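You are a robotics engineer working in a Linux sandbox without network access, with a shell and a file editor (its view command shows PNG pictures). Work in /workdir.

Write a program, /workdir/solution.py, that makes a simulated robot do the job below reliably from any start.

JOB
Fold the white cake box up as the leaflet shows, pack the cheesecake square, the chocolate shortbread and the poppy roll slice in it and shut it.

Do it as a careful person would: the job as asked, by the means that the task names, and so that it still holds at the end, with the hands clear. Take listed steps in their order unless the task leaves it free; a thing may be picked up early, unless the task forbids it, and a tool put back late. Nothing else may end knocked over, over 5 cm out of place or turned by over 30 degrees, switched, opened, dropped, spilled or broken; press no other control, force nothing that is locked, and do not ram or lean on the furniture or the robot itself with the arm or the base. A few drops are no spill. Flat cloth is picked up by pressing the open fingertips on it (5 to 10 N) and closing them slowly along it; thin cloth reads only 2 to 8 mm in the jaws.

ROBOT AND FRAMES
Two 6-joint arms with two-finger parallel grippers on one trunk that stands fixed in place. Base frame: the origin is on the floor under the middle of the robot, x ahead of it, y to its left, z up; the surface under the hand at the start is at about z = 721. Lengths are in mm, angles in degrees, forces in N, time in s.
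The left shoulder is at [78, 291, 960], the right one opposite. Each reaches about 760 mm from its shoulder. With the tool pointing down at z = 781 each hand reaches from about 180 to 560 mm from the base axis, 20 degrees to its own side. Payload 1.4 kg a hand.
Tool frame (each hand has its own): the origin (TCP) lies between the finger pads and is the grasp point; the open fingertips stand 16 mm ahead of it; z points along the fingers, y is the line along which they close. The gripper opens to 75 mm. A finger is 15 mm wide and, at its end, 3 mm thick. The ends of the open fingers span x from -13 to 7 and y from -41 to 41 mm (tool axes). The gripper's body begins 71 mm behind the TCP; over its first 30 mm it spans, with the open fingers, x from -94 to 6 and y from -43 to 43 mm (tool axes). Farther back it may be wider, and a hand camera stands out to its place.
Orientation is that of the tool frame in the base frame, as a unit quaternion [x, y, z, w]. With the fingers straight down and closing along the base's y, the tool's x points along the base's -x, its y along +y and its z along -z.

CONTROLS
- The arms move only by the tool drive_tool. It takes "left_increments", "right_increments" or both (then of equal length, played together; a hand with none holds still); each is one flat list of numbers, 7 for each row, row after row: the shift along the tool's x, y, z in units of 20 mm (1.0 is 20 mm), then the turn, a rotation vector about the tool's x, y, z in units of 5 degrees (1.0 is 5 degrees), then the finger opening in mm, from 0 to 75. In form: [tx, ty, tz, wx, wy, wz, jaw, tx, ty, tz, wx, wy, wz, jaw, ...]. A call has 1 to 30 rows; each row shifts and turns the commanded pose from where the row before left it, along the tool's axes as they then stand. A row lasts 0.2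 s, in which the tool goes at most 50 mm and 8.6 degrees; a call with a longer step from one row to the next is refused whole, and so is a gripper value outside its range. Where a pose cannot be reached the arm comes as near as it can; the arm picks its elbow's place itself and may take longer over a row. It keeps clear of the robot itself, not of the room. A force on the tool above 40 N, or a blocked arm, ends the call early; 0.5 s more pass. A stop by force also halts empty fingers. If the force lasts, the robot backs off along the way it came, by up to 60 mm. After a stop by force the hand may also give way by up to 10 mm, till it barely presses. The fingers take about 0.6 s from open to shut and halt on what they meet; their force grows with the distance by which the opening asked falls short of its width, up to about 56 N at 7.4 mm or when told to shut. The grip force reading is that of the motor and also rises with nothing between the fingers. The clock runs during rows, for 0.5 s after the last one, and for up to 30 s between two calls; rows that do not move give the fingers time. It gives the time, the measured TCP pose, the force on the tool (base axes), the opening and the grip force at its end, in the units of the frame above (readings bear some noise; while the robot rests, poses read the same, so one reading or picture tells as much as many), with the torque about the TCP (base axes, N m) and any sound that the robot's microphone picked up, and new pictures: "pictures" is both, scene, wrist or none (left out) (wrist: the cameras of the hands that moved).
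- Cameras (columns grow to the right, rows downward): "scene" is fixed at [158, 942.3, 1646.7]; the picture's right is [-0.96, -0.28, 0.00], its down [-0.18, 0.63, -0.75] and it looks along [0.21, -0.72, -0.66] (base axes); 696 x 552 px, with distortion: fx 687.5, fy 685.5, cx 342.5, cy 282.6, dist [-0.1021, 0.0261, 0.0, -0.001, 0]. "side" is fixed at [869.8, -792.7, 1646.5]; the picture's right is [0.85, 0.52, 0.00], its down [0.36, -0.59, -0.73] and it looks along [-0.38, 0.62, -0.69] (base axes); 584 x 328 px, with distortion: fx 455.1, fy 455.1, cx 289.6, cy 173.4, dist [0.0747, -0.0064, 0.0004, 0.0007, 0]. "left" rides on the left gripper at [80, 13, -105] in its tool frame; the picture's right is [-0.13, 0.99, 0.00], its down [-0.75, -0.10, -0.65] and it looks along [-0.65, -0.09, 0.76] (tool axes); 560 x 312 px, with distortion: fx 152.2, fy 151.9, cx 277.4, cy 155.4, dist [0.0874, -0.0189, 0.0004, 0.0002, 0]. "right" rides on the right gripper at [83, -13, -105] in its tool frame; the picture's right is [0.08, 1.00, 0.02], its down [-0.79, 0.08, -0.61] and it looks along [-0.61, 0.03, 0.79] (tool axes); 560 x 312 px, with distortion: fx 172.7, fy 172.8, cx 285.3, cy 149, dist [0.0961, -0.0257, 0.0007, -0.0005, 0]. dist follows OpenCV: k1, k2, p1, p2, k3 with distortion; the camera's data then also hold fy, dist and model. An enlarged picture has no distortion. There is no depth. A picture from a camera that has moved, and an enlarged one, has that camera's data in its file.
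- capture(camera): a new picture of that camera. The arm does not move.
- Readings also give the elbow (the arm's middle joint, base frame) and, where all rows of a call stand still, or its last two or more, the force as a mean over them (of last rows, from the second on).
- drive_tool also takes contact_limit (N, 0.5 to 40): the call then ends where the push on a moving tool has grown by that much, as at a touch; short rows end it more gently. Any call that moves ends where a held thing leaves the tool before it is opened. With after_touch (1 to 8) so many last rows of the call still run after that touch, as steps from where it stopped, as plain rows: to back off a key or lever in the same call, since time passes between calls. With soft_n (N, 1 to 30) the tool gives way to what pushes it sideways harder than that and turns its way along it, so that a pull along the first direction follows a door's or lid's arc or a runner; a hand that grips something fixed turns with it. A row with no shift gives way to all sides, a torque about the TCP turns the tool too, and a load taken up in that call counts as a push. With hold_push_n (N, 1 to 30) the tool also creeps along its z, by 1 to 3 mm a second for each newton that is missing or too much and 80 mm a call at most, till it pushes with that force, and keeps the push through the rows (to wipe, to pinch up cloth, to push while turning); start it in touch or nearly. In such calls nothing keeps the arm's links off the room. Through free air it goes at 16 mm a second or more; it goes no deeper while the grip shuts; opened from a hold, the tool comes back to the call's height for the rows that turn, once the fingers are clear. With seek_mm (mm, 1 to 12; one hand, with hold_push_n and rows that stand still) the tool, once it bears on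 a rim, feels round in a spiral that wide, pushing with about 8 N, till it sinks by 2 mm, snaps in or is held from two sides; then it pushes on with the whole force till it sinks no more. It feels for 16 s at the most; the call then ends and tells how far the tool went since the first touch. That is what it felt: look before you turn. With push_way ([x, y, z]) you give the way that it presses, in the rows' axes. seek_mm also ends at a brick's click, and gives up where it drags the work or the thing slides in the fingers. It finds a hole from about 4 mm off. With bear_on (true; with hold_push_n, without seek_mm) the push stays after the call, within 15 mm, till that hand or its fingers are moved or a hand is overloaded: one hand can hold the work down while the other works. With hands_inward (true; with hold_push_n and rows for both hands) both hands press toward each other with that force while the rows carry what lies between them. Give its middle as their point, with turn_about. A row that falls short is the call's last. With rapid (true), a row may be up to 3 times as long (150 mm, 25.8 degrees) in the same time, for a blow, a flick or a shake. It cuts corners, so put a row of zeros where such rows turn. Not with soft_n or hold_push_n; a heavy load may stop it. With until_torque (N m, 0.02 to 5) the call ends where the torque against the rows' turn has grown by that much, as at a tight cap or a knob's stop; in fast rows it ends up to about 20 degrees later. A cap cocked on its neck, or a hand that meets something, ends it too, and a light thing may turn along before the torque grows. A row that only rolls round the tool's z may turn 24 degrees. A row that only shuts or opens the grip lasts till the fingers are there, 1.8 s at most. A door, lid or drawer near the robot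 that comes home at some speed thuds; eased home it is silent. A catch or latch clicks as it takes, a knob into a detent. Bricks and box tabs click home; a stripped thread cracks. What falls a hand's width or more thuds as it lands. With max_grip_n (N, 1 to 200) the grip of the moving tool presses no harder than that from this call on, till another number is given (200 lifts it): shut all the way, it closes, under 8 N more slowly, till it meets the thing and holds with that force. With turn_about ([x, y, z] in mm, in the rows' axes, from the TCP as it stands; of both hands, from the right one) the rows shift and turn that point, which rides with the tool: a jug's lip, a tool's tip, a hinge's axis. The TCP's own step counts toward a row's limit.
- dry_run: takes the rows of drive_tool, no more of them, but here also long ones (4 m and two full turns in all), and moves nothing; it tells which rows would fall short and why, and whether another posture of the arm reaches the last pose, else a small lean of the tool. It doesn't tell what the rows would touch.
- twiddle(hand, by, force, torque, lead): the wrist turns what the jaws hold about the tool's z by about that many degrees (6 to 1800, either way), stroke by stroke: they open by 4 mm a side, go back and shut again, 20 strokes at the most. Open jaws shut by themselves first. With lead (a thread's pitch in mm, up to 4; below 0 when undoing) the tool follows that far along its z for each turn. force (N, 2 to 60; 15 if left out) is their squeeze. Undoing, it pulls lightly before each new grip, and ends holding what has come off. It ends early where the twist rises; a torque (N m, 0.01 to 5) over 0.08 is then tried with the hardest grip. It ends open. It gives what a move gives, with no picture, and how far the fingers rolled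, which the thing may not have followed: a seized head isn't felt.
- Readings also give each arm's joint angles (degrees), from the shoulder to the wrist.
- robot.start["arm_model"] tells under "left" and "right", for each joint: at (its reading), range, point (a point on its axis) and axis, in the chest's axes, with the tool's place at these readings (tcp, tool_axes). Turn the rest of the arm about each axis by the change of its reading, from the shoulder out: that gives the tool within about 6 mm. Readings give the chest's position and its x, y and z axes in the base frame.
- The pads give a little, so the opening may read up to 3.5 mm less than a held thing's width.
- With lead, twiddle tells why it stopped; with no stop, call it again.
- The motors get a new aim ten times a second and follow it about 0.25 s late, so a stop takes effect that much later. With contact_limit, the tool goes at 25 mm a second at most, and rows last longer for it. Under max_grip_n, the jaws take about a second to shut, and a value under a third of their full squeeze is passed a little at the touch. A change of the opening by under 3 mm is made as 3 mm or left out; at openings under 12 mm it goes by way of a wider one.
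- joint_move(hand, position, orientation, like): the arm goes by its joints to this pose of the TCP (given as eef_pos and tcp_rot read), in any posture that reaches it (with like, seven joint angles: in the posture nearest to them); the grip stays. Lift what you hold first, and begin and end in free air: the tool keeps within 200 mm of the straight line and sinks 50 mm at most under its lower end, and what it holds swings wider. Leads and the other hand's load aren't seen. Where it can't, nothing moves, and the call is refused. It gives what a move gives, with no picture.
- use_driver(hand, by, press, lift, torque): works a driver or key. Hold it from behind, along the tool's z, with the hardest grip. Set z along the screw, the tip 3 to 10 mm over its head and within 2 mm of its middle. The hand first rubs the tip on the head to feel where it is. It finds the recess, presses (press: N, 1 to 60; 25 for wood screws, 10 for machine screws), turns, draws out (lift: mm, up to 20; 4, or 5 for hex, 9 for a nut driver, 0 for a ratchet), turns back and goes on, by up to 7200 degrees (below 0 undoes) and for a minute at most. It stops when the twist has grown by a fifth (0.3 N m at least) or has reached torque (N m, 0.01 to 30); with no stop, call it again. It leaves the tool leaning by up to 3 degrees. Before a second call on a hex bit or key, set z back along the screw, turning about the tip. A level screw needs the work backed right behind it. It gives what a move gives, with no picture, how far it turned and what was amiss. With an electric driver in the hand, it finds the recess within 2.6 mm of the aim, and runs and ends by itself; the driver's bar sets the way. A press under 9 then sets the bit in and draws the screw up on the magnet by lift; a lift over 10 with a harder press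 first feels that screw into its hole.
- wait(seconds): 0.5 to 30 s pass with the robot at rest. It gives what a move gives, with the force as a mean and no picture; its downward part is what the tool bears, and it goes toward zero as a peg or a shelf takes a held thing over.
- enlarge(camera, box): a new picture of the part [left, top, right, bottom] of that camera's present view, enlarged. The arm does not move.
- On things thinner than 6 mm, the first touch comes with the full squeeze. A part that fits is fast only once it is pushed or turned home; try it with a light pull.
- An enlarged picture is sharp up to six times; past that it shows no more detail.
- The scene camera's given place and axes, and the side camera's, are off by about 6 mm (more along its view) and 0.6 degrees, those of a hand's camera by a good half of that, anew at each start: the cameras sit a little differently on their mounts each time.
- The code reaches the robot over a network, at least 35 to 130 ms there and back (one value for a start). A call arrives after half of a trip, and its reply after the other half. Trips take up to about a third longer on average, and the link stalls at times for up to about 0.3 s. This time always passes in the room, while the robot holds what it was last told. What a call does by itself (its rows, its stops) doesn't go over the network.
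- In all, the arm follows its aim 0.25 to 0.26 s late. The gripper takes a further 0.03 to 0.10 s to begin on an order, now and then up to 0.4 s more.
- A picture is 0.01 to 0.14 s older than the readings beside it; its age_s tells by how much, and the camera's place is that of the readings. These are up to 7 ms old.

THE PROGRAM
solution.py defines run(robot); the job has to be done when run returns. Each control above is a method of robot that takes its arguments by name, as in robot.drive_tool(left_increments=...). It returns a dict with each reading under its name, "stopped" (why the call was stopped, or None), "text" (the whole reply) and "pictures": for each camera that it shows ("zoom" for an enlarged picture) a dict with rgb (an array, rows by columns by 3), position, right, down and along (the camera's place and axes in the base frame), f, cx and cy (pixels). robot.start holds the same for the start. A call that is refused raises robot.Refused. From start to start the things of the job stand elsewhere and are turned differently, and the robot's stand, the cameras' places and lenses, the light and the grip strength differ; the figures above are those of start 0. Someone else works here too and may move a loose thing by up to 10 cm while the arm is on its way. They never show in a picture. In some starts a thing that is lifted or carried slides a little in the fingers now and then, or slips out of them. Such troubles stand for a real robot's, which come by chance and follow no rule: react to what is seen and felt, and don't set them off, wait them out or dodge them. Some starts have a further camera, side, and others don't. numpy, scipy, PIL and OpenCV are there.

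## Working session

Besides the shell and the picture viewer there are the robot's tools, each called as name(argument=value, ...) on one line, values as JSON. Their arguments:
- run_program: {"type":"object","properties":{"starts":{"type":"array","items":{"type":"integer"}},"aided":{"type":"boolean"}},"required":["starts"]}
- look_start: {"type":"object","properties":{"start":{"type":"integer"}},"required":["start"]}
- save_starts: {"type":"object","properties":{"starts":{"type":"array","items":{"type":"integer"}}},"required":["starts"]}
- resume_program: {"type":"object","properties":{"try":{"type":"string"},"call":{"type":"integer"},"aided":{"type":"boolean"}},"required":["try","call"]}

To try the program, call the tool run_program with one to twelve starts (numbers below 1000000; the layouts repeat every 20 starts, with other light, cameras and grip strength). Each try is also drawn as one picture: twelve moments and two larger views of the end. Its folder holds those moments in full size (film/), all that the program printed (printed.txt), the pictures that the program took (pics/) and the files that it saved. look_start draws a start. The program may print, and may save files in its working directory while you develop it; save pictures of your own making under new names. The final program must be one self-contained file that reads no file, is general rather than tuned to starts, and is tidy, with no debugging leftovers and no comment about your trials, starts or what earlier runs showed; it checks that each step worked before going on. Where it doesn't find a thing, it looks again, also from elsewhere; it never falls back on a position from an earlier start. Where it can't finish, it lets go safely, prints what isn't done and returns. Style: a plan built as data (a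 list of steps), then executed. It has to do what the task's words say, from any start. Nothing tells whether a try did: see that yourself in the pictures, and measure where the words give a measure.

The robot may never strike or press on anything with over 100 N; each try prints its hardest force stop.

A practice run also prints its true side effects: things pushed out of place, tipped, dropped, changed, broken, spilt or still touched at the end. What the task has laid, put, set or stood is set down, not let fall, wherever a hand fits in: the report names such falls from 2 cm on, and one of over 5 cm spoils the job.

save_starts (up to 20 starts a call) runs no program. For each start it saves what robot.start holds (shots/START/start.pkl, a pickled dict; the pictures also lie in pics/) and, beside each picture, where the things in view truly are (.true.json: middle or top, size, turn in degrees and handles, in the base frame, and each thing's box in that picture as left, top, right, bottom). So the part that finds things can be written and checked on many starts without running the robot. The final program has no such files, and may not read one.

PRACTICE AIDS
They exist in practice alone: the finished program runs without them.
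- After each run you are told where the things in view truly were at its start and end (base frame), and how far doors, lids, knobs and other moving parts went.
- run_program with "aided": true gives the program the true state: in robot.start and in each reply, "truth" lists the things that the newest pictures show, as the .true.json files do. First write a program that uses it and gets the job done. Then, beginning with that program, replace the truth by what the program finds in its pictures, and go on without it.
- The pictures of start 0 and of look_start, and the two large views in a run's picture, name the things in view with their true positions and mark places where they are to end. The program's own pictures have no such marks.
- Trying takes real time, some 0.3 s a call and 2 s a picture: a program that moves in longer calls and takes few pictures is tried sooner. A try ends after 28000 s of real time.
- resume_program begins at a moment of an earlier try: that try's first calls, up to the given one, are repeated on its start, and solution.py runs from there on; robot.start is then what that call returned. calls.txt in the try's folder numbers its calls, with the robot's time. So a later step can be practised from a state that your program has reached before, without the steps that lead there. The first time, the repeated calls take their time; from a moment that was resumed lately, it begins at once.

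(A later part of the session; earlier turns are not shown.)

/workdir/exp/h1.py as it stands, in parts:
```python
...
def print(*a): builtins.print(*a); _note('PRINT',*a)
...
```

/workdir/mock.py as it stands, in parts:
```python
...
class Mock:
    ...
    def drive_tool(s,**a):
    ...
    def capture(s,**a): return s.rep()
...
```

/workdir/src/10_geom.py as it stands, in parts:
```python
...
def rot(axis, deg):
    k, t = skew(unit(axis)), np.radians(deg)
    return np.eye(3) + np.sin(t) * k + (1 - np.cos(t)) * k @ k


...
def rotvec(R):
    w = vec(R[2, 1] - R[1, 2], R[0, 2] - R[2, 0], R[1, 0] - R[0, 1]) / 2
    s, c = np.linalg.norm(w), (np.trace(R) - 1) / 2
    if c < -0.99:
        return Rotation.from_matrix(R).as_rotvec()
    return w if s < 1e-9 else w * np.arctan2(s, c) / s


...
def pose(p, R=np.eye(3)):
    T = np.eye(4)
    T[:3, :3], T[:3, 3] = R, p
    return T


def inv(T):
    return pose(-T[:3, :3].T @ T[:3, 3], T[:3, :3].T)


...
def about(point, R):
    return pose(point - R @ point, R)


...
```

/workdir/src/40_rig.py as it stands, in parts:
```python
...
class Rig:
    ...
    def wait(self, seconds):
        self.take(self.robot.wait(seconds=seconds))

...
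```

View /workdir/pics/m.png

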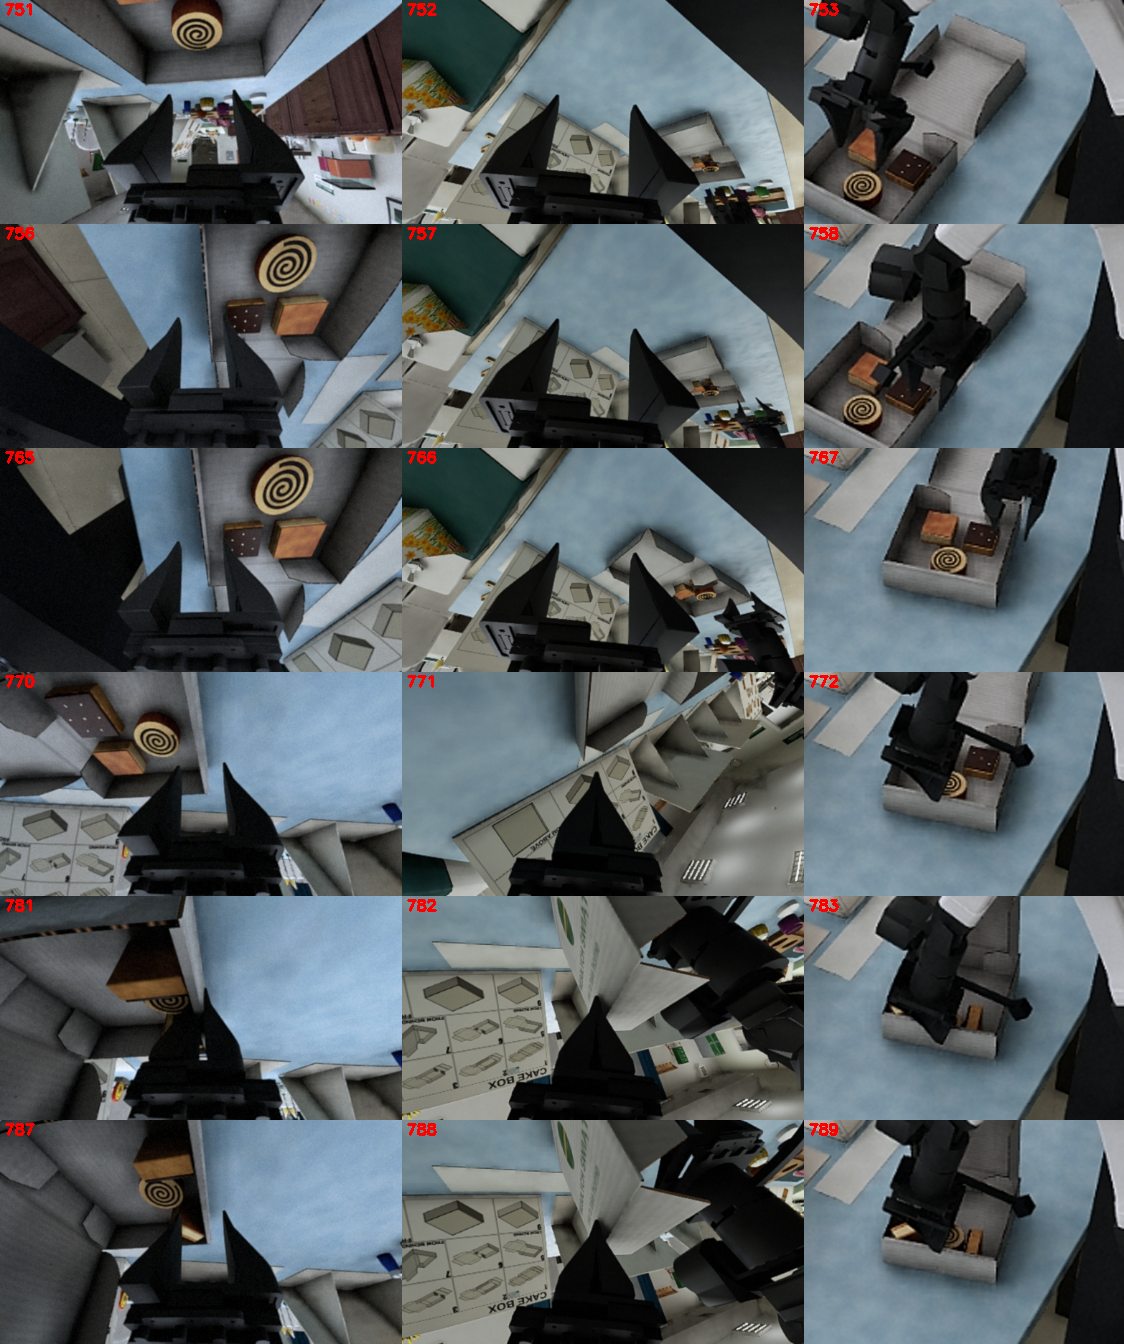

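```bash
cd /workdir && sed -n '/def leaning/,/def raise_back/p' src/60_fold.py; sed -n 1,45p src/60_fold.py; cat exp/nop.py
```

```text
    def leaning(self, azimuth, pitch, point, tilt, force=(0, 0, 0)):
        """The shut fingertips at a point of the box, with the hand leaning toward the box's back."""
        T = self.box.T @ placed(point, rot(X, tilt) @ downward(azimuth, pitch), (HEEL * np.sign(pitch), 0, 16))
        return Way(T, 0, wrench(T, (TIP, self.box.T[:3, :3] @ force)))

    def under_lid(self, reach, *detail):
        """Ways that take the fingertips under the lid, and ways that push it upright."""
        return ([self.leaning(*detail, [0, -reach - y, z], 45) for y, z in ((62, 85), (42, 11), (0, 7))],
                [self.leaning(*detail, FLAT.folded({"back wall": a, "lid": 12}).at("lid", 0, -reach, -4),
                              np.clip(95 - a, 20, 45)) for a in range(10, 91, 10)])

    def tippers(self, lean):
        return self.handles(["front wall"], (0, lean), 42)

    def hoist(self, hand, hold, under, up):
        """Tip the box so that a finger gets under the lid, and push lid and back wall upright."""
        rig, (_, _, level, tipped, _) = self.rig, hold.poses
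        self.seize(hold)
        rig.follow(hand, under[1], step=20)
        rig.move(hold.hand, tipped, swing=3)
        rig.follow(hand, under[2], up[0], step=15)
        rig.move(hold.hand, level, swing=3, push=wrench(level, (TIP, -6 * Z)))
        rig.follow(hand, *up[1:], step=20)
        rig.wait(CREASE_TIME)
        self.eyes.look(UPRIGHT)
        if self.box.folds["back wall"] < 70:
            raise Failure("the lid has not come up")

    def raise_back(self):


# ---------------------------------------------------------------- folding

PRESS = 22.                                         # newtons that pin the card down
CREASE_TIME = 5.                                    # seconds for a held fold to take its set
CURLED = dict.fromkeys(family("front wall"), 68)    # the front wall, rolled but not caught
UPRIGHT = {"back wall": 90, "lid": 12}              # the open lid, pushed up by a finger
SHUT = {"back wall": 89, "lid": 91, "flap": 88}
LENGTHWISE = list(product((180, 0), (0, -15, 15, -30, 30)))     # azimuths and pitches with the jaws along the box


def rest_after(angle):
    """The angle to which a crease springs back."""
    return max(0., .64 * (angle - 13))


def shut_to(angle):
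    """The box in its own frame, with the back wall upright and the lid at an angle."""
    return FLAT.folded({"back wall": 90, "lid": angle})


def lengthwise(ways, jaw):
    """Options for the lists of ways that a function gives for an azimuth and a pitch."""
    for detail in LENGTHWISE:
        poses = [way.pose for part in ways(*detail) for way in part]
        yield from (Option(hand, poses, jaw, detail) for hand in HANDS)


class Folder(Handler):
    """The moves that fold the box. Each gives the folds that it expects to have made."""

    def __init__(self, rig, eyes):
        super().__init__(rig, eyes)
        self.prised = []                            # the panel and its fold before each try
        self.creased = set()                        # panels that have been pressed far over

    def across(self, name, stances, jaw, pitches, makeshifts=()):
        """Bring a hand over a crease that lies on the table, with its jaws across it.

        Gives the hand, the crease's frame, the tool's turn in it, and the outer fingertip by the opening."""
        options = [Option(hand, [H @ placed(p, rot(-Y, tilt) @ R) for p, tilt in stances], jaw, (along, way, pitch),
                          PLENTY if pitch in pitches else SCANT + 2.5)
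                   for pitch, along, way in product((*pitches, *makeshifts), (0, .3, -.3, .55, -.55, .75, -.75), (1, -1))
                   for H, R in [self.edge_frame(name, along, way, pitch)] for hand in HANDS]
def body(robot,rig,eyes,F):
    eyes.look((0,0,20),120)
    for h,a in rig.arms.items(): note(h,apply(inv(F.box.T)@a.pose,TIP),a.width)
    note([(t['name'],t['centre']) for t in robot.capture(camera='side')['truth'] if 'box' not in t['name']])
```

```bash
cd /workdir && for r in 071_start193 071_start180 072_start187; do grep -A22 "shut the lid" runs/$r/log.txt | grep -A9 -m1 -E "l\[-?[0-9]+ [6-9][0-9] " | cut -c1-170; echo; done; grep -h -A40 "shut the lid" runs/0{63,64,67,69,71,72}*/log.txt | grep -oE "box\[[^]]*\]y-?[0-9]+t[0-9]+" | sed 's/.*t//' | awk '$1>5' | sort -n | paste -s
```

```text
    #723 l[-49 91 77] e[-1 2 4] w44.4  
    #724 r[3 -357 87] e[-2 0 0] w0.0 g37  
    #728 l[-49 89 21] e[-1 -0 3] w44.4  
    #729 l[-49 89 21] e[-1 -0 3] w5.6 g50 box[395,124,721]y-4t0 wt=89 iw=92 choc[-35,-34,12] popp[-3,29,12]  
    #730 r[3 -339 14] e[-2 -2 1] w0.0 g37 box[395,124,722]y-4t0 chee[35,-35,13] choc[-35,-34,11] popp[-3,30,11]  
    #731 l[-49 97 21] e[-1 2 4] w5.6 g50 box[396,130,748]y-3t17 wt=88 bw=15 lid=-2 chee[35,-29,22] choc[-35,-28,20] popp[-3,32,2]  
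    #732 r[3 -286 64] e[-2 -1 -0] w0.0 g37 box[396,130,747]y-3t17 bw=23 lid=-1 fl=68 chee[35,-29,23] choc[-35,-28,21] popp[-3,32,3]  
    #733 l[-48 90 22] e[-0 1 4] w5.6 g50 box[396,126,722]y-3t0 wt=89 bw=20 lid=2 chee[35,-34,13] choc[-34,-33,11] popp[-3,30,11]  
    #734 r[4 -67 205] e[-1 -4 1] w0.0 g37 box[396,126,721]y-3t0 bw=91 lid=8 chee[35,-34,14] choc[-35,-33,12] popp[-3,30,12]  
  look#738 box[396,126,721]y-3t0 wt=89 iw=92 bw=91 lid=8 fl=68 chee[35,-34,14] |

    #687 l[-5 90 73] e[-5 0 0] w44.2  
    #688 r[4 -357 87] e[-1 0 0] w0.0 g41  
  look#691 |[2.3 0.6 0.3]
    #692 l[-2 87 20] e[-2 -2 2] w44.2  
    #693 l[-3 88 19] e[-3 -2 1] w5.4 g56 box[361,136,722]y-1t0 wt=88 chee[36,-33,13] choc[-35,-37,12] popp[-0,26,11]  
    #694 r[5 -338 13] e[-0 -1 -1] w0.0 g41 box[361,136,722]y0t0 chee[35,-34,13] choc[-36,-36,12] popp[0,26,11]  
    #695 l[-2 98 18] e[-2 2 1] w5.8 g56 box[361,144,748]y0t17 iw=93 bw=11 chee[35,-30,22] choc[-35,-31,22] popp[0,27,3]  
    #696 r[7 -287 65] e[2 -2 1] w0.0 g41 bw=17 lid=5  
    #697 l[-2 93 19] e[-2 3 1] w5.4 g55 box[362,140,722]y0t0 bw=15 lid=9 chee[35,-34,13] choc[-35,-36,12] popp[0,26,11]  
    #698 r[7 -68 204] e[2 -5 0] w0.0 g41 bw=85 lid=16  

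    #736 l[-51 89 72] e[-3 -0 -1] w43.9  
    #737 r[3 -356 87] e[-2 1 0] w0.0 g38  
    #741 l[-49 88 18] e[-1 -2 0] w43.9  
    #742 l[-49 88 18] e[-2 -2 -0] w5.7 g56 box[376,131,721]y-3t0 wt=89 iw=92 chee[38,-34,12] choc[-29,-36,12] popp[-1,31,13]  
    #743 r[3 -338 12] e[-2 -1 -1] w0.0 g38 choc[-29,-35,12]  
    #744 l[-50 98 18] e[-2 3 1] w5.7 g56 box[377,140,748]y-2t17 bw=11 chee[37,-29,22] choc[-29,-30,22] popp[-0,33,3]  
    #745 r[5 -286 63] e[-0 -1 -1] w0.0 g38 bw=19 lid=6 choc[-29,-30,21]  
    #746 l[-50 92 18] e[-2 3 0] w5.7 g56 box[377,135,721]y-2t0 bw=15 lid=10 chee[37,-34,12] choc[-29,-34,12] popp[-0,31,13]  
    #747 r[5 -66 202] e[-0 -3 -2] w0.0 g37 bw=86 lid=16  
  look#751 box[377,135,721]y-2t0 wt=89 iw=92 bw=86 lid=16 choc[-29,-34,12] popp[-0,31,13] |

17	17	17	17	17	17	17	17	17	17	17	17	17	17	17	17	17	17	17	17	17	17	17	17	17	17	17	17	17	17	17	17	17	17	17	17	17	17	17	17	17	17	17	17	17	17	17	17	18	18	18	18	18	18	18	18
```

```bash
cd /workdir && cat > solution.py <<'E'
def run(robot):
    for k in range(2):
        r=robot.capture(camera='scene')
        print([(t['name'][-10:],t['centre'],t.get('tilt'),t.get('now')) for t in r['truth'] if t['name'].endswith(('cake box','square','bread','slice','back wall',' lid','front wall'))], r['left_width'], r['left_eef_pos'], r['right_eef_pos'])
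        robot.capture(camera='left'); robot.wait(seconds=2)
E
ls runs/075_start213/pics | grep -c json; cat runs/075_start213/pics/770_left.json | cut -c1-600
```

```text
320
{"position": [259.4, 230.8, 885.7], "right": [0.132, 0.9911, -0.0157], "down": [0.5753, -0.0637, 0.8155], "along": [0.8072, -0.1166, -0.5786], "f": 195.2, "cx": 281.5, "cy": 151.6, "fy": 195.0, "dist": [0.1, -0.0372, -0.0011, 0.0001, 0], "model": "radial", "age_s": 0.045}
```

resume_program(try="075_start213", call=747, aided=true)

```text
start 213: the program crashed; ended at 1119 s after 1 calls; force stops 0; side effects: cake box front is still touched; cake box inner is still touched; cake box lid is still touched; picture: runs/076_start213/film.png
truly, at the start (base frame, mm): white cake box middle [345.0, 120.0, 721.0], turned 155.0 degrees; cheesecake square middle [375.0, -227.0, 733.0], turned -51.0 degrees; white cake box inside top [344.0, 119.0, 722.0], turned 155.0 degrees; chocolate shortbread middle [541.0, -11.0, 733.0], turned -112.0 degrees; poppy roll slice middle [590.0, 154.0, 731.0], turned -14.0 degrees; white cake box left lid wing middle [340.0, -134.0, 721.0], turned to 0.0 degrees (shut 90.0, open 0.0); white cake box left back ear middle [397.0, -32.0, 721.0], turned to 0.0 degrees (shut 90.0, open 0.0); white cake box lid middle [248.0, -87.0, 721.0], turned to 0.0 degrees (shut 90.0, open 0.0); white cake box lid flap middle [203.0, -184.0, 721.0], turned to 0.0 degrees (shut 90.0, open 0.0); white cake box back wall middle [296.0, 15.0, 721.0], turned to -0.0 degrees (shut 90.0, open 0.0); white cake box right side middle [244.0, 167.0, 721.0], turned to 0.0 degrees (shut 90.0, open 0.0); leaflet middle [636.0, -242.0, 853.0], turned -104.0 degrees;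 white cake box right front ear middle [293.0, 273.0, 721.0], turned to -0.0 degrees (shut 90.0, open 0.0); white cake box front wall middle [394.0, 224.0, 721.0], turned to -0.0 degrees (shut 90.0, open 0.0); white cake box right lid wing middle [153.0, -46.0, 721.0], turned to 0.0 degrees (shut 90.0, open 0.0); white cake box right back ear middle [195.0, 63.0, 721.0], turned to 0.0 degrees (shut 90.0, open 0.0)
truly, at the end (base frame, mm): white cake box middle [374.0, 134.0, 721.0], turned 180.0 degrees; cheesecake square middle [429.0, 192.0, 747.0], turned 42.0 degrees; white cake box inside top [374.0, 133.0, 722.0], turned 180.0 degrees; chocolate shortbread middle [328.0, 192.0, 747.0], turned -19.0 degrees; poppy roll slice middle [374.0, 186.0, 733.0], turned 75.0 degrees; white cake box inner wall middle [374.0, 219.0, 748.0], turned to 90.3 degrees (shut 90.0, open 0.0); white cake box front wall middle [374.0, 223.0, 748.0], turned to 90.3 degrees (shut 90.0, open 0.0); white cake box wall top middle [374.0, 221.0, 773.0], turned to 90.3 degrees (shut 90.0, open 0.0); white cake box lid flap middle [373.0, -166.0, 821.0], turned to 68.2 degrees (shut 90.0, open 0.0); white cake box right front ear middle [318.0, 221.0, 747.0], turned to 89.8 degrees (shut 90.0, open 0.0); white cake box left front ear middle [431.0, 221.0, 747.0], turned to 89.8 degrees (shut 90.0, open 0.0); white cake box lid middle [373.0, -86.0, 768.0], turned to 3.1 degrees (shut 90.0, open 0.0); white cake box right lid wing middle [294.0, -82.0, 789.0], turned to 99.4 degrees (shut 90.0, open 0.0); white cake box right side middle [288.0, 134.0, 748.0], turned to 90.0 degrees (shut 90.0, open 0.0); white cake box left lid wing middle [452.0, -82.0, 789.0], turned to 99.1 degrees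 (shut 90.0, open 0.0); white cake box left side middle [460.0, 133.0, 748.0], turned to 90.2 degrees (shut 90.0, open 0.0)
truly, parts that move: white cake box left lid wing turns from 90 (shut) to 0 (open) degrees: 0 at the start, 0 to 167.3 on the way, 99.1 at the end; white cake box left back ear turns from 90 (shut) to 0 (open) degrees: 0 at the start, -27.4 to 159.6 on the way, 92.5 at the end; white cake box lid turns from 90 (shut) to 0 (open) degrees: 0 at the start, -3 to 12 on the way, 3.1 at the end; white cake box lid flap turns from 90 (shut) to 0 (open) degrees: 0 at the start, 0 to 121.5 on the way, 68.2 at the end; white cake box back wall turns from 90 (shut) to 0 (open) degrees: -0 at the start, -1.7 to 31.9 on the way, 0 at the end; white cake box right side turns from 90 (shut) to 0 (open) degrees: 0 at the start, 0 to 148.7 on the way, 90 at the end; white cake box right front ear turns from 90 (shut) to 0 (open) degrees: -0 at the start, -17.8 to 159.4 on the way, 89.8 at the end; white cake box front wall turns from 90 (shut) to 0 (open) degrees: -0 at the start, -0 to 90.3 on the way, 90.3 at the end
Traceback (most recent call last):
  File "solution.py", line 4, in run
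    print([(t['name'][-10:],t['centre'],t.get('tilt'),t.get('now')) for t in r['truth'] if t['name'].endswith(('cake box','square','bread','slice','back wall',' lid','front wall'))], r['left_width'], r['left_eef_pos'], r['right_eef_pos'])
                                                                                                                                                                                       ~^^^^^^^^^^^^^^
KeyError: 'left_width'
```

```bash
cd /workdir && cat > solution.py <<'E'
def run(robot):
    r=robot.start
    print({k:v for k,v in r.items() if k.startswith(('left_','right_','heard','stopped')) and 'joint' not in k and 'elbow' not in k})
    for k in range(2):
        r=robot.capture(camera='scene')
        print([(t['name'][-10:],t['centre'],t.get('tilt'),t.get('now')) for t in r['truth'] if t['name'].endswith(('cake box','square','bread','slice','back wall',' lid','front wall'))])
        robot.capture(camera='left'); robot.wait(seconds=2)
E
grep -n "def seize" -A22 src/58_hands.py; grep -n "def handles" -A22 src/58_hands.py
```

```text
206:    def seize(self, option):
207-        hand, (_, first, T, *_), jaw, *_ = option
208-        self.rig.move(hand, first, step=14)
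209-        self.rig.play({hand: [Way(blend(first, T, s), jaw * (1 - s)) for s in (.3, .6, 1, 1, 1)]})
210-
211-    def release(self, option):
212-        hand, (above, first, *_), jaw, *_ = option
213-        T = self.rig.arms[hand].goal
214-        self.rig.move(hand, T)
215-        self.rig.play({hand: [Way(blend(T, first, s), jaw * s) for s in (.3, .6, 1, 1)]})
216-        self.rig.move(hand, above)
217-
218-    def mover(self, path):
219-        """A way to get the box along a path: by a wall if one stands, else under the fingertips."""
220-        walls = [name for name in ("front wall", "near side", "far side") if self.box.folds[name] > 80]
221-        if walls:
222-            options = self.handles(walls, [0], 3)
223-        else:
224-            options = self.holds([(0, y) for y in (-50, 0, -115, 50, -200)], 75)
225-        shifts = [T @ inv(self.box.T) for T in path[::-3]]
226-        found = self.ranked([o._replace(poses=[*o.poses, *(shift @ T for shift in shifts for T in o.poses)])
227-                             for o in options], np.eye(4), SCANT)
228-        return found and partial(self.carry if walls else self.slide, found[0][1], path)
194:    def handles(self, names, leans, lift, places=(0, .55, -.55)):
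195-        """Ways to take a standing wall from above, lift the box by it and lean it as given."""
196-        options = []
197-        for name, pitch, along, hand, way in product(names, (0, -15, 15, -30, -42), places, HANDS, (1, -1)):
198-            H, R = self.edge_frame(name, along, way, pitch)
199-            out = WALL * cosd(min(90, self.box.folds[name] + leans[0])) / 2
200-            frames = [H @ pose(np.zeros(3), rot(Y, lean)) for lean in leans]
201-            held = [F @ placed([0, 0, 18], R) for F in frames]
202-            coming = [frames[0] @ placed([out, 0, z], R) for z in (73, 18)]
203-            options.append(Option(hand, [*coming, *held, raised(held[0], lift)], 44, (name, pitch, along, way)))
204-        return self.clear(options, 0)
205-
206-    def seize(self, option):
207-        hand, (_, first, T, *_), jaw, *_ = option
208-        self.rig.move(hand, first, step=14)
209-        self.rig.play({hand: [Way(blend(first, T, s), jaw * (1 - s)) for s in (.3, .6, 1, 1, 1)]})
210-
211-    def release(self, option):
212-        hand, (above, first, *_), jaw, *_ = option
213-        T = self.rig.arms[hand].goal
214-        self.rig.move(hand, T)
215-        self.rig.play({hand: [Way(blend(T, first, s), jaw * s) for s in (.3, .6, 1, 1)]})
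216-        self.rig.move(hand, above)
```

resume_program(try="075_start213", call=745, aided=true)

```text
start 213: the program ran to its end; ended at 1121 s after 6 calls; force stops 0; side effects: cake box front is still touched; cake box inner is still touched; picture: runs/077_start213/film.png
truly, at the start (base frame, mm): white cake box middle [345.0, 120.0, 721.0], turned 155.0 degrees; cheesecake square middle [375.0, -227.0, 733.0], turned -51.0 degrees; white cake box inside top [344.0, 119.0, 722.0], turned 155.0 degrees; chocolate shortbread middle [541.0, -11.0, 733.0], turned -112.0 degrees; poppy roll slice middle [590.0, 154.0, 731.0], turned -14.0 degrees; white cake box left lid wing middle [340.0, -134.0, 721.0], turned to 0.0 degrees (shut 90.0, open 0.0); white cake box left back ear middle [397.0, -32.0, 721.0], turned to 0.0 degrees (shut 90.0, open 0.0); white cake box lid middle [248.0, -87.0, 721.0], turned to 0.0 degrees (shut 90.0, open 0.0); white cake box lid flap middle [203.0, -184.0, 721.0], turned to 0.0 degrees (shut 90.0, open 0.0); white cake box back wall middle [296.0, 15.0, 721.0], turned to -0.0 degrees (shut 90.0, open 0.0); white cake box right side middle [244.0, 167.0, 721.0], turned to 0.0 degrees (shut 90.0, open 0.0); leaflet middle [636.0, -242.0, 853.0], turned -104.0 degrees; white cake box right front ear middle [293.0, 273.0, 721.0], turned to -0.0 degrees (shut 90.0, open 0.0); white cake box front wall middle [394.0, 224.0, 721.0], turned to -0.0 degrees (shut 90.0, open 0.0); white cake box right lid wing middle [153.0, -46.0, 721.0], turned to 0.0 degrees (shut 90.0, open 0.0); white cake box right back ear middle [195.0, 63.0, 721.0], turned to 0.0 degrees (shut 90.0, open 0.0)
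truly, at the end (base frame, mm): white cake box middle [374.0, 138.0, 748.0], turned 180.0 degrees; cheesecake square middle [429.0, 201.0, 755.0], turned 42.0 degrees; white cake box inside top [374.0, 137.0, 750.0], turned 180.0 degrees; chocolate shortbread middle [329.0, 202.0, 755.0], turned 90.0 degrees; poppy roll slice middle [374.0, 191.0, 744.0], turned 74.0 degrees; white cake box inner wall middle [375.0, 227.0, 748.0], turned to 90.6 degrees (shut 90.0, open 0.0); white cake box front wall middle [375.0, 231.0, 746.0], turned to 89.5 degrees (shut 90.0, open 0.0); white cake box wall top middle [375.0, 237.0, 772.0], turned to 89.9 degrees (shut 90.0, open 0.0); white cake box right front ear middle [318.0, 229.0, 747.0], turned to 89.6 degrees (shut 90.0, open 0.0); white cake box lid flap middle [372.0, -181.0, 781.0], turned to 67.4 degrees (shut 90.0, open 0.0); white cake box left front ear middle [431.0, 228.0, 747.0], turned to 89.6 degrees (shut 90.0, open 0.0); white cake box right side middle [288.0, 146.0, 773.0], turned to 90.0 degrees (shut 90.0, open 0.0); white cake box left side middle [460.0, 145.0, 773.0], turned to 90.2 degrees (shut 90.0, open 0.0); white cake box lid middle [373.0, -86.0, 767.0], turned to -1.9 degrees (shut 90.0, open 0.0); white cake box right lid wing middle [293.0, -90.0, 787.0], turned to 99.4 degrees (shut 90.0, open 0.0); white cake box left lid wing middle [452.0, -91.0, 787.0], turned to 99.1 degrees (shut 90.0, open 0.0)
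truly, parts that move: white cake box left lid wing turns from 90 (shut) to 0 (open) degrees: 0 at the start, 0 to 167.3 on the way, 99.1 at the end; white cake box left back ear turns from 90 (shut) to 0 (open) degrees: 0 at the start, -27.4 to 159.6 on the way, 92.5 at the end; white cake box lid turns from 90 (shut) to 0 (open) degrees: 0 at the start, -3 to 12 on the way, -1.9 at the end; white cake box lid flap turns from 90 (shut) to 0 (open) degrees: 0 at the start, 0 to 121.5 on the way, 67.4 at the end; white cake box back wall turns from 90 (shut) to 0 (open) degrees: -0 at the start, -1.7 to 31.9 on the way, 0 at the end; white cake box right side turns from 90 (shut) to 0 (open) degrees: 0 at the start, 0 to 148.7 on the way, 90 at the end; white cake box right front ear turns from 90 (shut) to 0 (open) degrees: -0 at the start, -17.8 to 159.4 on the way, 89.6 at the end; white cake box front wall turns from 90 (shut) to 0 (open) degrees: -0 at the start, -0 to 90.3 on the way, 89.5 at the end
{'stopped': None, 'left_eef_pos': [369.6, 229.8, 751.2], 'left_tcp_rot': [-0.012, 0.977, -0.159, 0.139], 'left_ft_force': [0.1, -0.9, 1.9], 'left_ft_torque': [0.25, 0.1, 0.02], 'left_width': 5.9, 'left_grasp_force': 50.0, 'right_eef_pos': [359.9, -216.9, 745.3], 'right_tcp_rot': [0.126, 0.891, 0.378, 0.219], 'right_ft_force': [-1.4, -1.1, 3.3], 'right_ft_torque': [0.03, 0.03, 0.03], 'right_width': 0.0, 'right_grasp_force': 31.8}
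[('e cake box', [374.0, 137.0, 748.0], 17, None), ('ake square', [411.0, 130.0, 776.0], 107, None), ('shortbread', [344.0, 129.0, 777.0], 107, None), ('roll slice', [374.0, 191.0, 744.0], 17, None), ('front wall', [375.0, 231.0, 746.0], None, 89.5), ('ke box lid', [374.0, -86.0, 774.0], None, -1.6)]
[('e cake box', [374.0, 138.0, 748.0], 17, None), ('ake square', [429.0, 201.0, 755.0], 102, None), ('shortbread', [329.0, 202.0, 755.0], 90, None), ('roll slice', [374.0, 191.0, 744.0], 17, None), ('front wall', [375.0, 231.0, 746.0], None, 89.5), ('ke box lid', [373.0, -86.0, 767.0], None, -1.9)]
```

```bash
cd /workdir && cat src/10_geom.py > solution.py && cat >> solution.py <<'E'
def run(robot):
    r=robot.start
    def show(r,k):
        c=robot.capture(camera='scene'); robot.capture(camera='left')
        print(k,r['left_ft_force'],r['left_ft_torque'][0],r.get('heard'),*[f"{t['name'][-5:]}{[int(x) for x in t['centre']]}{t.get('tilt',t.get('now'))}" for t in c['truth'] if t['name'].endswith(('cake box','square','bread','slice',' lid'))])
    show(r,-1)
    T=pose(r['left_eef_pos'],Rotation.from_quat(r['left_tcp_rot']).as_matrix()); print(T[:3,3])
    s=inv(T)@about(T[:3,3]-32*Z,rot(-X,19/7))@T
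    row=[float(x) for x in (*s[:3,3]/20,*np.degrees(rotvec(s[:3,:3]))/5,0)]
    for k in range(7): show(robot.drive_tool(left_increments=row),k)
    for k in range(2): show(robot.wait(seconds=1),'w')
E
```

```text
(no output)
```

resume_program(try="075_start213", call=744, aided=true)

```text
start 213: the program ran to its end; ended at 1123 s after 29 calls; force stops 0; side effects: cake box front is still touched; cake box inner is still touched; picture: runs/078_start213/film.png
truly, at the start (base frame, mm): white cake box middle [345.0, 120.0, 721.0], turned 155.0 degrees; cheesecake square middle [375.0, -227.0, 733.0], turned -51.0 degrees; white cake box inside top [344.0, 119.0, 722.0], turned 155.0 degrees; chocolate shortbread middle [541.0, -11.0, 733.0], turned -112.0 degrees; poppy roll slice middle [590.0, 154.0, 731.0], turned -14.0 degrees; white cake box left lid wing middle [340.0, -134.0, 721.0], turned to 0.0 degrees (shut 90.0, open 0.0); white cake box left back ear middle [397.0, -32.0, 721.0], turned to 0.0 degrees (shut 90.0, open 0.0); white cake box lid middle [248.0, -87.0, 721.0], turned to 0.0 degrees (shut 90.0, open 0.0); white cake box lid flap middle [203.0, -184.0, 721.0], turned to 0.0 degrees (shut 90.0, open 0.0); white cake box back wall middle [296.0, 15.0, 721.0], turned to -0.0 degrees (shut 90.0, open 0.0); white cake box right side middle [244.0, 167.0, 721.0], turned to 0.0 degrees (shut 90.0, open 0.0); leaflet middle [636.0, -242.0, 853.0], turned -104.0 degrees; white cake box right front ear middle [293.0, 273.0, 721.0], turned to -0.0 degrees (shut 90.0, open 0.0); white cake box front wall middle [394.0, 224.0, 721.0], turned to -0.0 degrees (shut 90.0, open 0.0); white cake box right lid wing middle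 [153.0, -46.0, 721.0], turned to 0.0 degrees (shut 90.0, open 0.0); white cake box right back ear middle [195.0, 63.0, 721.0], turned to 0.0 degrees (shut 90.0, open 0.0)
truly, at the end (base frame, mm): white cake box middle [375.0, 141.0, 747.0], turned -179.0 degrees; cheesecake square middle [420.0, 203.0, 755.0], turned 71.0 degrees; white cake box inside top [375.0, 140.0, 748.0], turned -179.0 degrees; chocolate shortbread middle [323.0, 199.0, 741.0], turned 87.0 degrees; poppy roll slice middle [375.0, 194.0, 743.0], turned 73.0 degrees; white cake box inner wall middle [374.0, 230.0, 748.0], turned to 90.7 degrees (shut 90.0, open 0.0); white cake box front wall middle [374.0, 234.0, 746.0], turned to 89.5 degrees (shut 90.0, open 0.0); white cake box wall top middle [374.0, 239.0, 772.0], turned to 89.8 degrees (shut 90.0, open 0.0); white cake box right front ear middle [317.0, 231.0, 747.0], turned to 89.6 degrees (shut 90.0, open 0.0); white cake box left front ear middle [431.0, 233.0, 747.0], turned to 89.6 degrees (shut 90.0, open 0.0); white cake box lid flap middle [380.0, -178.0, 790.0], turned to 67.5 degrees (shut 90.0, open 0.0); white cake box right side middle [289.0, 147.0, 772.0], turned to 90.0 degrees (shut 90.0, open 0.0); white cake box left side middle [461.0, 149.0, 772.0], turned to 90.2 degrees (shut 90.0, open 0.0); white cake box lid middle [379.0, -83.0, 772.0], turned to -1.8 degrees (shut 90.0, open 0.0); white cake box right lid wing middle [300.0, -89.0, 792.0], turned to 99.4 degrees (shut 90.0, open 0.0); white cake box left lid wing middle [458.0, -86.0, 792.0], turned to 99.1 degrees (shut 90.0, open 0.0)
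truly, parts that move: white cake box left lid wing turns from 90 (shut) to 0 (open) degrees: 0 at the start, 0 to 167.3 on the way, 99.1 at the end; white cake box left back ear turns from 90 (shut) to 0 (open) degrees: 0 at the start, -27.4 to 159.6 on the way, 92.5 at the end; white cake box lid turns from 90 (shut) to 0 (open) degrees: 0 at the start, -3 to 12 on the way, -1.8 at the end; white cake box lid flap turns from 90 (shut) to 0 (open) degrees: 0 at the start, 0 to 121.5 on the way, 67.5 at the end; white cake box back wall turns from 90 (shut) to 0 (open) degrees: -0 at the start, -1.7 to 31.9 on the way, 0 at the end; white cake box right side turns from 90 (shut) to 0 (open) degrees: 0 at the start, 0 to 148.7 on the way, 90 at the end; white cake box right front ear turns from 90 (shut) to 0 (open) degrees: -0 at the start, -17.8 to 159.4 on the way, 89.6 at the end; white cake box front wall turns from 90 (shut) to 0 (open) degrees: -0 at the start, -0 to 90.3 on the way, 89.5 at the end
-1 [-2.0, -0.6, 1.2] 0.03 None e box[372, 131, 721]0 quare[405, 94, 735]0 bread[337, 97, 733]0 slice[373, 162, 733]0 x lid[369, -97, 722]-0.1
[368.6 217.5 752.1]
0 [1.7, -2.9, 3.0] 0.22 None e box[373, 131, 724]1 quare[405, 95, 738]1 bread[338, 97, 736]1 slice[374, 163, 735]1 x lid[370, -97, 723]-0.1
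1 [4.1, -2.4, 3.4] 0.24 None e box[373, 131, 728]4 quare[406, 96, 744]4 bread[338, 98, 742]4 slice[374, 164, 738]4 x lid[371, -96, 727]-0.5
2 [2.3, -2.3, 3.9] 0.24 None e box[374, 133, 732]7 quare[407, 98, 749]7 bread[339, 100, 747]7 slice[375, 166, 740]7 x lid[374, -94, 730]-1.2
3 [2.6, -1.4, 3.6] 0.29 None e box[375, 135, 735]9 quare[408, 101, 754]9 bread[340, 102, 752]9 slice[375, 168, 742]9 x lid[377, -91, 737]-1.5
4 [3.1, -1.0, 3.5] 0.27 None e box[376, 137, 740]12 quare[409, 105, 760]12 bread[341, 105, 758]12 slice[376, 170, 745]12 x lid[380, -89, 750]-1.6
5 [-0.5, -1.1, 3.0] 0.05 None e box[376, 138, 744]15 quare[409, 118, 812]61 bread[341, 118, 806]61 slice[376, 180, 746]15 x lid[382, -87, 767]-1.9
6 [-2.0, 0.3, 3.2] 0.16 None e box[375, 141, 747]16 quare[420, 203, 755]95 bread[323, 199, 741]164 slice[375, 194, 743]16 x lid[379, -83, 771]-1.8
w [0.2, -1.1, 1.9] 0.13 None e box[375, 141, 747]17 quare[420, 203, 755]95 bread[323, 199, 741]163 slice[375, 194, 743]17 x lid[379, -83, 771]-1.8
w [0.3, -0.4, 2.7] 0.14 None e box[375, 141, 747]17 quare[420, 203, 755]95 bread[323, 199, 741]163 slice[375, 194, 743]17 x lid[379, -83, 772]-1.8
```

```bash
cd /workdir && cp old/solution_074.py solution.py; sed -n 1,193p src/58_hands.py
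```

```text
# ---------------------------------------------------------------- handling the box

HEEL = -6.                                          # tool x of the fingertip's blunt corner
SCANT, AMPLE, PLENTY = 3., 8., 12.                  # merits: degrees or millimetres to spare
HANDY = vec(370, 0, 0), vec(0, -130, 0)             # the handiest place, and the box's point for it

# A way to do something; the hand comes in by the first pose. Its merit counts only up to a ceiling.
Option = namedtuple("Option", "hand poses jaw detail ceiling", defaults=[PLENTY])


class Handler:
    """Chooses hands and postures, holds the box and moves it to where the work can be done."""

    def __init__(self, rig, eyes):
        self.rig, self.eyes = rig, eyes

    @property
    def box(self):
        return self.eyes.box

    def ranked(self, options, shift, least):
        """The options that can be carried out after a shift as (merit, option, balls), the best first."""
        room, found = self.rig.room, []
        for hand, arm in self.rig.arms.items():
            own = [(i, option) for i, option in enumerate(options) if option.hand == hand]
            if not own:
                continue
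            size = max(len(option.poses) for _, option in own)
            q, spare = arm.ik(shift @ np.array([np.resize(option.poses, (size, 4, 4)) for _, option in own]))
            reached = np.flatnonzero(spare.min(1) > least)
            p, r = arm.balls(q[reached], own[0][1].jaw)
            over = p[..., 2] - r - room.table
            over[..., :FINGERS] = np.where(over < 4, room.depth[cells(p)], PLENTY)[..., :FINGERS]
            free = np.minimum(np.minimum(over, 5 + (room.from_things(p) - r) / 2).min((1, 2)),
                              from_body(arm, q[reached], own[0][1].jaw).min(1))
            for k, merit, centres in zip(reached, np.minimum(free, spare[reached].min(1)), p):
                rank, option = own[k]
                blame = self.rig.shunned.count((hand, option.detail))
                found.append((min(merit, option.ceiling) - 2 * blame - 1e-4 * rank, option, (centres, r)))
        return sorted((f for f in found if f[0] > least), key=by_merit, reverse=True)

    def choose(self, lists, swept, origin, T, least):
        """The best merit with the box at T, and an option of each list for it.

        One hand does the first list's part and the other hand all the rest. The card sweeps some points."""
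        rankings, best = [], (least, None)
        leeway = from_shelf(apply(T @ inv(origin), swept)).min(initial=PLENTY)
        for options in lists:
            rankings.append(leeway > least and self.ranked(options, T @ inv(origin), least))
            if not rankings[-1]:
                return best
        for merit, lead, balls in rankings[0][:25]:
            merit, chosen = min(merit, leeway), [lead]
            for ranking in rankings[1:]:
                partner = best[0], None
                for worth, option, others in ranking:
                    if min(merit, worth) <= partner[0]:
                        break
                    if option.hand != lead.hand:
                        worth = min(merit, worth, 5 + (gap(balls, others) - ARM_GAP) / 2)
                        partner = max(partner, (worth, option), key=by_merit)
                merit = partner[0]
                chosen.append(partner[1])
            best = max(best, (merit, chosen), key=by_merit)
        return best

    def plan_view(self):
        """The points of the box in its own frame, with the lid also laid back."""
        return apply(inv(self.box.T), np.r_[self.box.cloud(), self.box.folded({"back wall": 0}).cloud()])

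    def places(self):
        """Some free places for the box, the handiest first."""
        room, here, shape = self.rig.room, self.box.T, self.plan_view()
        inside = cv2.erode(np.uint8(footprint(apply(here, shape))), disc(2))
        rim = shape[inside[cells(apply(here, shape))] == 0][::2]
        steps = self.rig.random.normal(size=(4000, 3)) * np.linspace(.1, 1.3, 4000)[:, None]
        yaw = heading(here[:3, 0])
        turns = spin(Z, np.radians(yaw - wrap(yaw, 180) + 14 * steps[:, 2]))
        spots = HANDY[0] + steps * (45, 75, 0) + here[2, 3] * Z - turns @ HANDY[1]
        points = rim @ np.swapaxes(turns, 1, 2) + spots[:, None]
        leeway = room.from_things(points).min(1)
        free = ((from_shelf(points) > 5) & ((points[..., 0] > 135) | (room.depth[cells(points)] > 0))).all(1)
        free = np.flatnonzero(free & (leeway > 5) & (room.depth[cells(spots)] > 80) & (room.depth[cells(points.mean(1))] > 60))
        free = free[np.argsort((np.linalg.norm(steps, axis=1) - np.minimum(leeway, 25) / 30)[free])]
        return [pose(spots[k], turns[k]) for k in free[np.unique(np.int32(np.linspace(0, .99, 150) ** 2 * len(free)))[:len(free)]]]

    def path_to(self, place):
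        """A path along the table on which the box pushes nothing, or None."""
        here, shape = self.box.T, self.plan_view()

        def touching(T):
            return (self.rig.room.from_things(apply(T, shape)) < 2).sum()

        for bow in (0, 20, 40):
            path = [pose(-bow * np.sin(np.pi * s) * X) @ blend(here, place, s) for s in np.linspace(0, 1, 8)[1:]]
            if max(map(touching, path)) <= touching(here):
                return path

    def better(self, rate, least):
        """A move of the box to a place where rate(place, least) finds more room, or None."""
        move = None
        for enough in AMPLE + vec(3, 0, -1, -1, -2, -2, -3, -3):
            if move and least > enough or not move and least > enough + 1.5:
                break
            for place in self.places():
                worth, way = rate(place, least)
                path = way and self.path_to(place)
                mover = path and self.mover(path)
                if mover:
                    move, least = mover, worth
                    if worth > max(enough, AMPLE):
                        break
        note("better", least)
        return move

    def arrange(self, rate, moves=3):
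        """Move the box till there is ample room for some work; gives what is chosen for it."""
        for moves_left in range(moves, -1, -1):
            merit, choice = rate(self.box.T, SCANT)
            move = merit < AMPLE and moves_left and self.better(rate, merit + 1.5 * bool(choice))
            if not move:
                break
            move()
            note("move", merit, xyw(self.box)[[0, 1, 3]].round())
            self.eyes.look()
        if not choice:
            raise Crowded("there is no room for it")
        note("merit", merit)
        return choice

    def approach(self, chosen, origin):
        """Bring the hands to their first poses and look; gives the options for where the box then is."""
        rig, before = self.rig, self.box.T
        rig.chosen = [(option.hand, option.detail) for option in chosen]
        if len(chosen) == 1:
            rig.park(rig.other(chosen[0].hand))
        for hand, poses, jaw, *_ in chosen[1::-1]:
            rig.travel(hand, before @ inv(origin) @ poses[0], jaw)
        self.eyes.look()
        if (apart(before, self.box.T) > vec(15, 5)).any():
            raise Failure("the box has moved")
        return [option._replace(poses=self.box.T @ inv(origin) @ np.array(option.poses)) for option in chosen]

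    def prepare(self, *lists, shapes=()):
        """Get box and hands ready for an option of each list, with room for the box to take some shapes."""
        origin, swept = self.box.T, np.vstack([np.zeros((0, 3)), *(shape.cloud() for shape in shapes)])
        chosen = self.arrange(partial(self.choose, [list(options) for options in lists], swept, origin))
        note("chosen", [(o.hand, o.detail) for o in chosen])
        return self.approach(chosen, origin)

    def standing(self, box, but=()):
        """The points of the card that are off the table."""
        cloud = box.cloud([name for name in NAMES if name not in but])
        return np.r_[cloud[cloud[:, 2] > self.rig.room.table + 12], np.zeros((1, 3))]

    def clear(self, options, margin, but=()):
        """The options that bring the hand in clear of the panels that stand up; the clearer the better."""
        standing = cKDTree(self.standing(self.box, but))
        for option in options:
            p, r = hand_balls(np.array(option.poses[:3]), option.jaw)
            spare = (standing.query(p, distance_upper_bound=70)[0] - r).min() - margin
            if spare > 0:
                yield option._replace(ceiling=min(option.ceiling, AMPLE - 1 + spare / 2.5))

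    def holds(self, spots, jaw=50, height=75, but=()):
        """Ways to press the open fingertips on one of some flat spots of the box."""
        return self.clear((Option(hand, [raised(T, height), T], jaw, (spot, azimuth, pitch))
                           for spot, hand, pitch, azimuth in product(spots, HANDS, (-15, 0, -30, -45, 15), range(0, 360, 20))
                           for T in [self.box.T @ placed([*spot, CARD / 2], downward(azimuth, pitch),
                                                         (HEEL * np.sign(pitch), 0, 16))]), 8, but)

    def hold(self, option, force=12.):
        hand, (_, T, *_), *_ = option
        self.rig.move(hand, raised(T, 12), raised(T, 4), raised(T, -2))
        self.rig.move(hand, T, push=wrench(T, (TIP, -force * Z)))

    def let_go(self, option):
        T = self.rig.arms[option.hand].goal
        self.rig.move(option.hand, T)
        self.rig.move(option.hand, raised(T, 8), raised(T, 75))

    def edge_frame(self, name, along, way, pitch):
        """A frame (x outward, z up) on a crease that lies on the table, and a tool's turn across it.

        Along is the place on the panel's straight edge, from -1 to 1."""
        panel = PANELS[name]
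        out = np.cross(Z, panel.axis)
        a, b = (p for p in panel.outline if (p - panel.hinge) @ out > width_of(name) - .1)
        spot = (a + b) / 2 + along * (b - a) / 2 - width_of(name) * out
        return self.box.T @ pose(spot, rot(Z, heading(out))), downward(90 * way, pitch)
```

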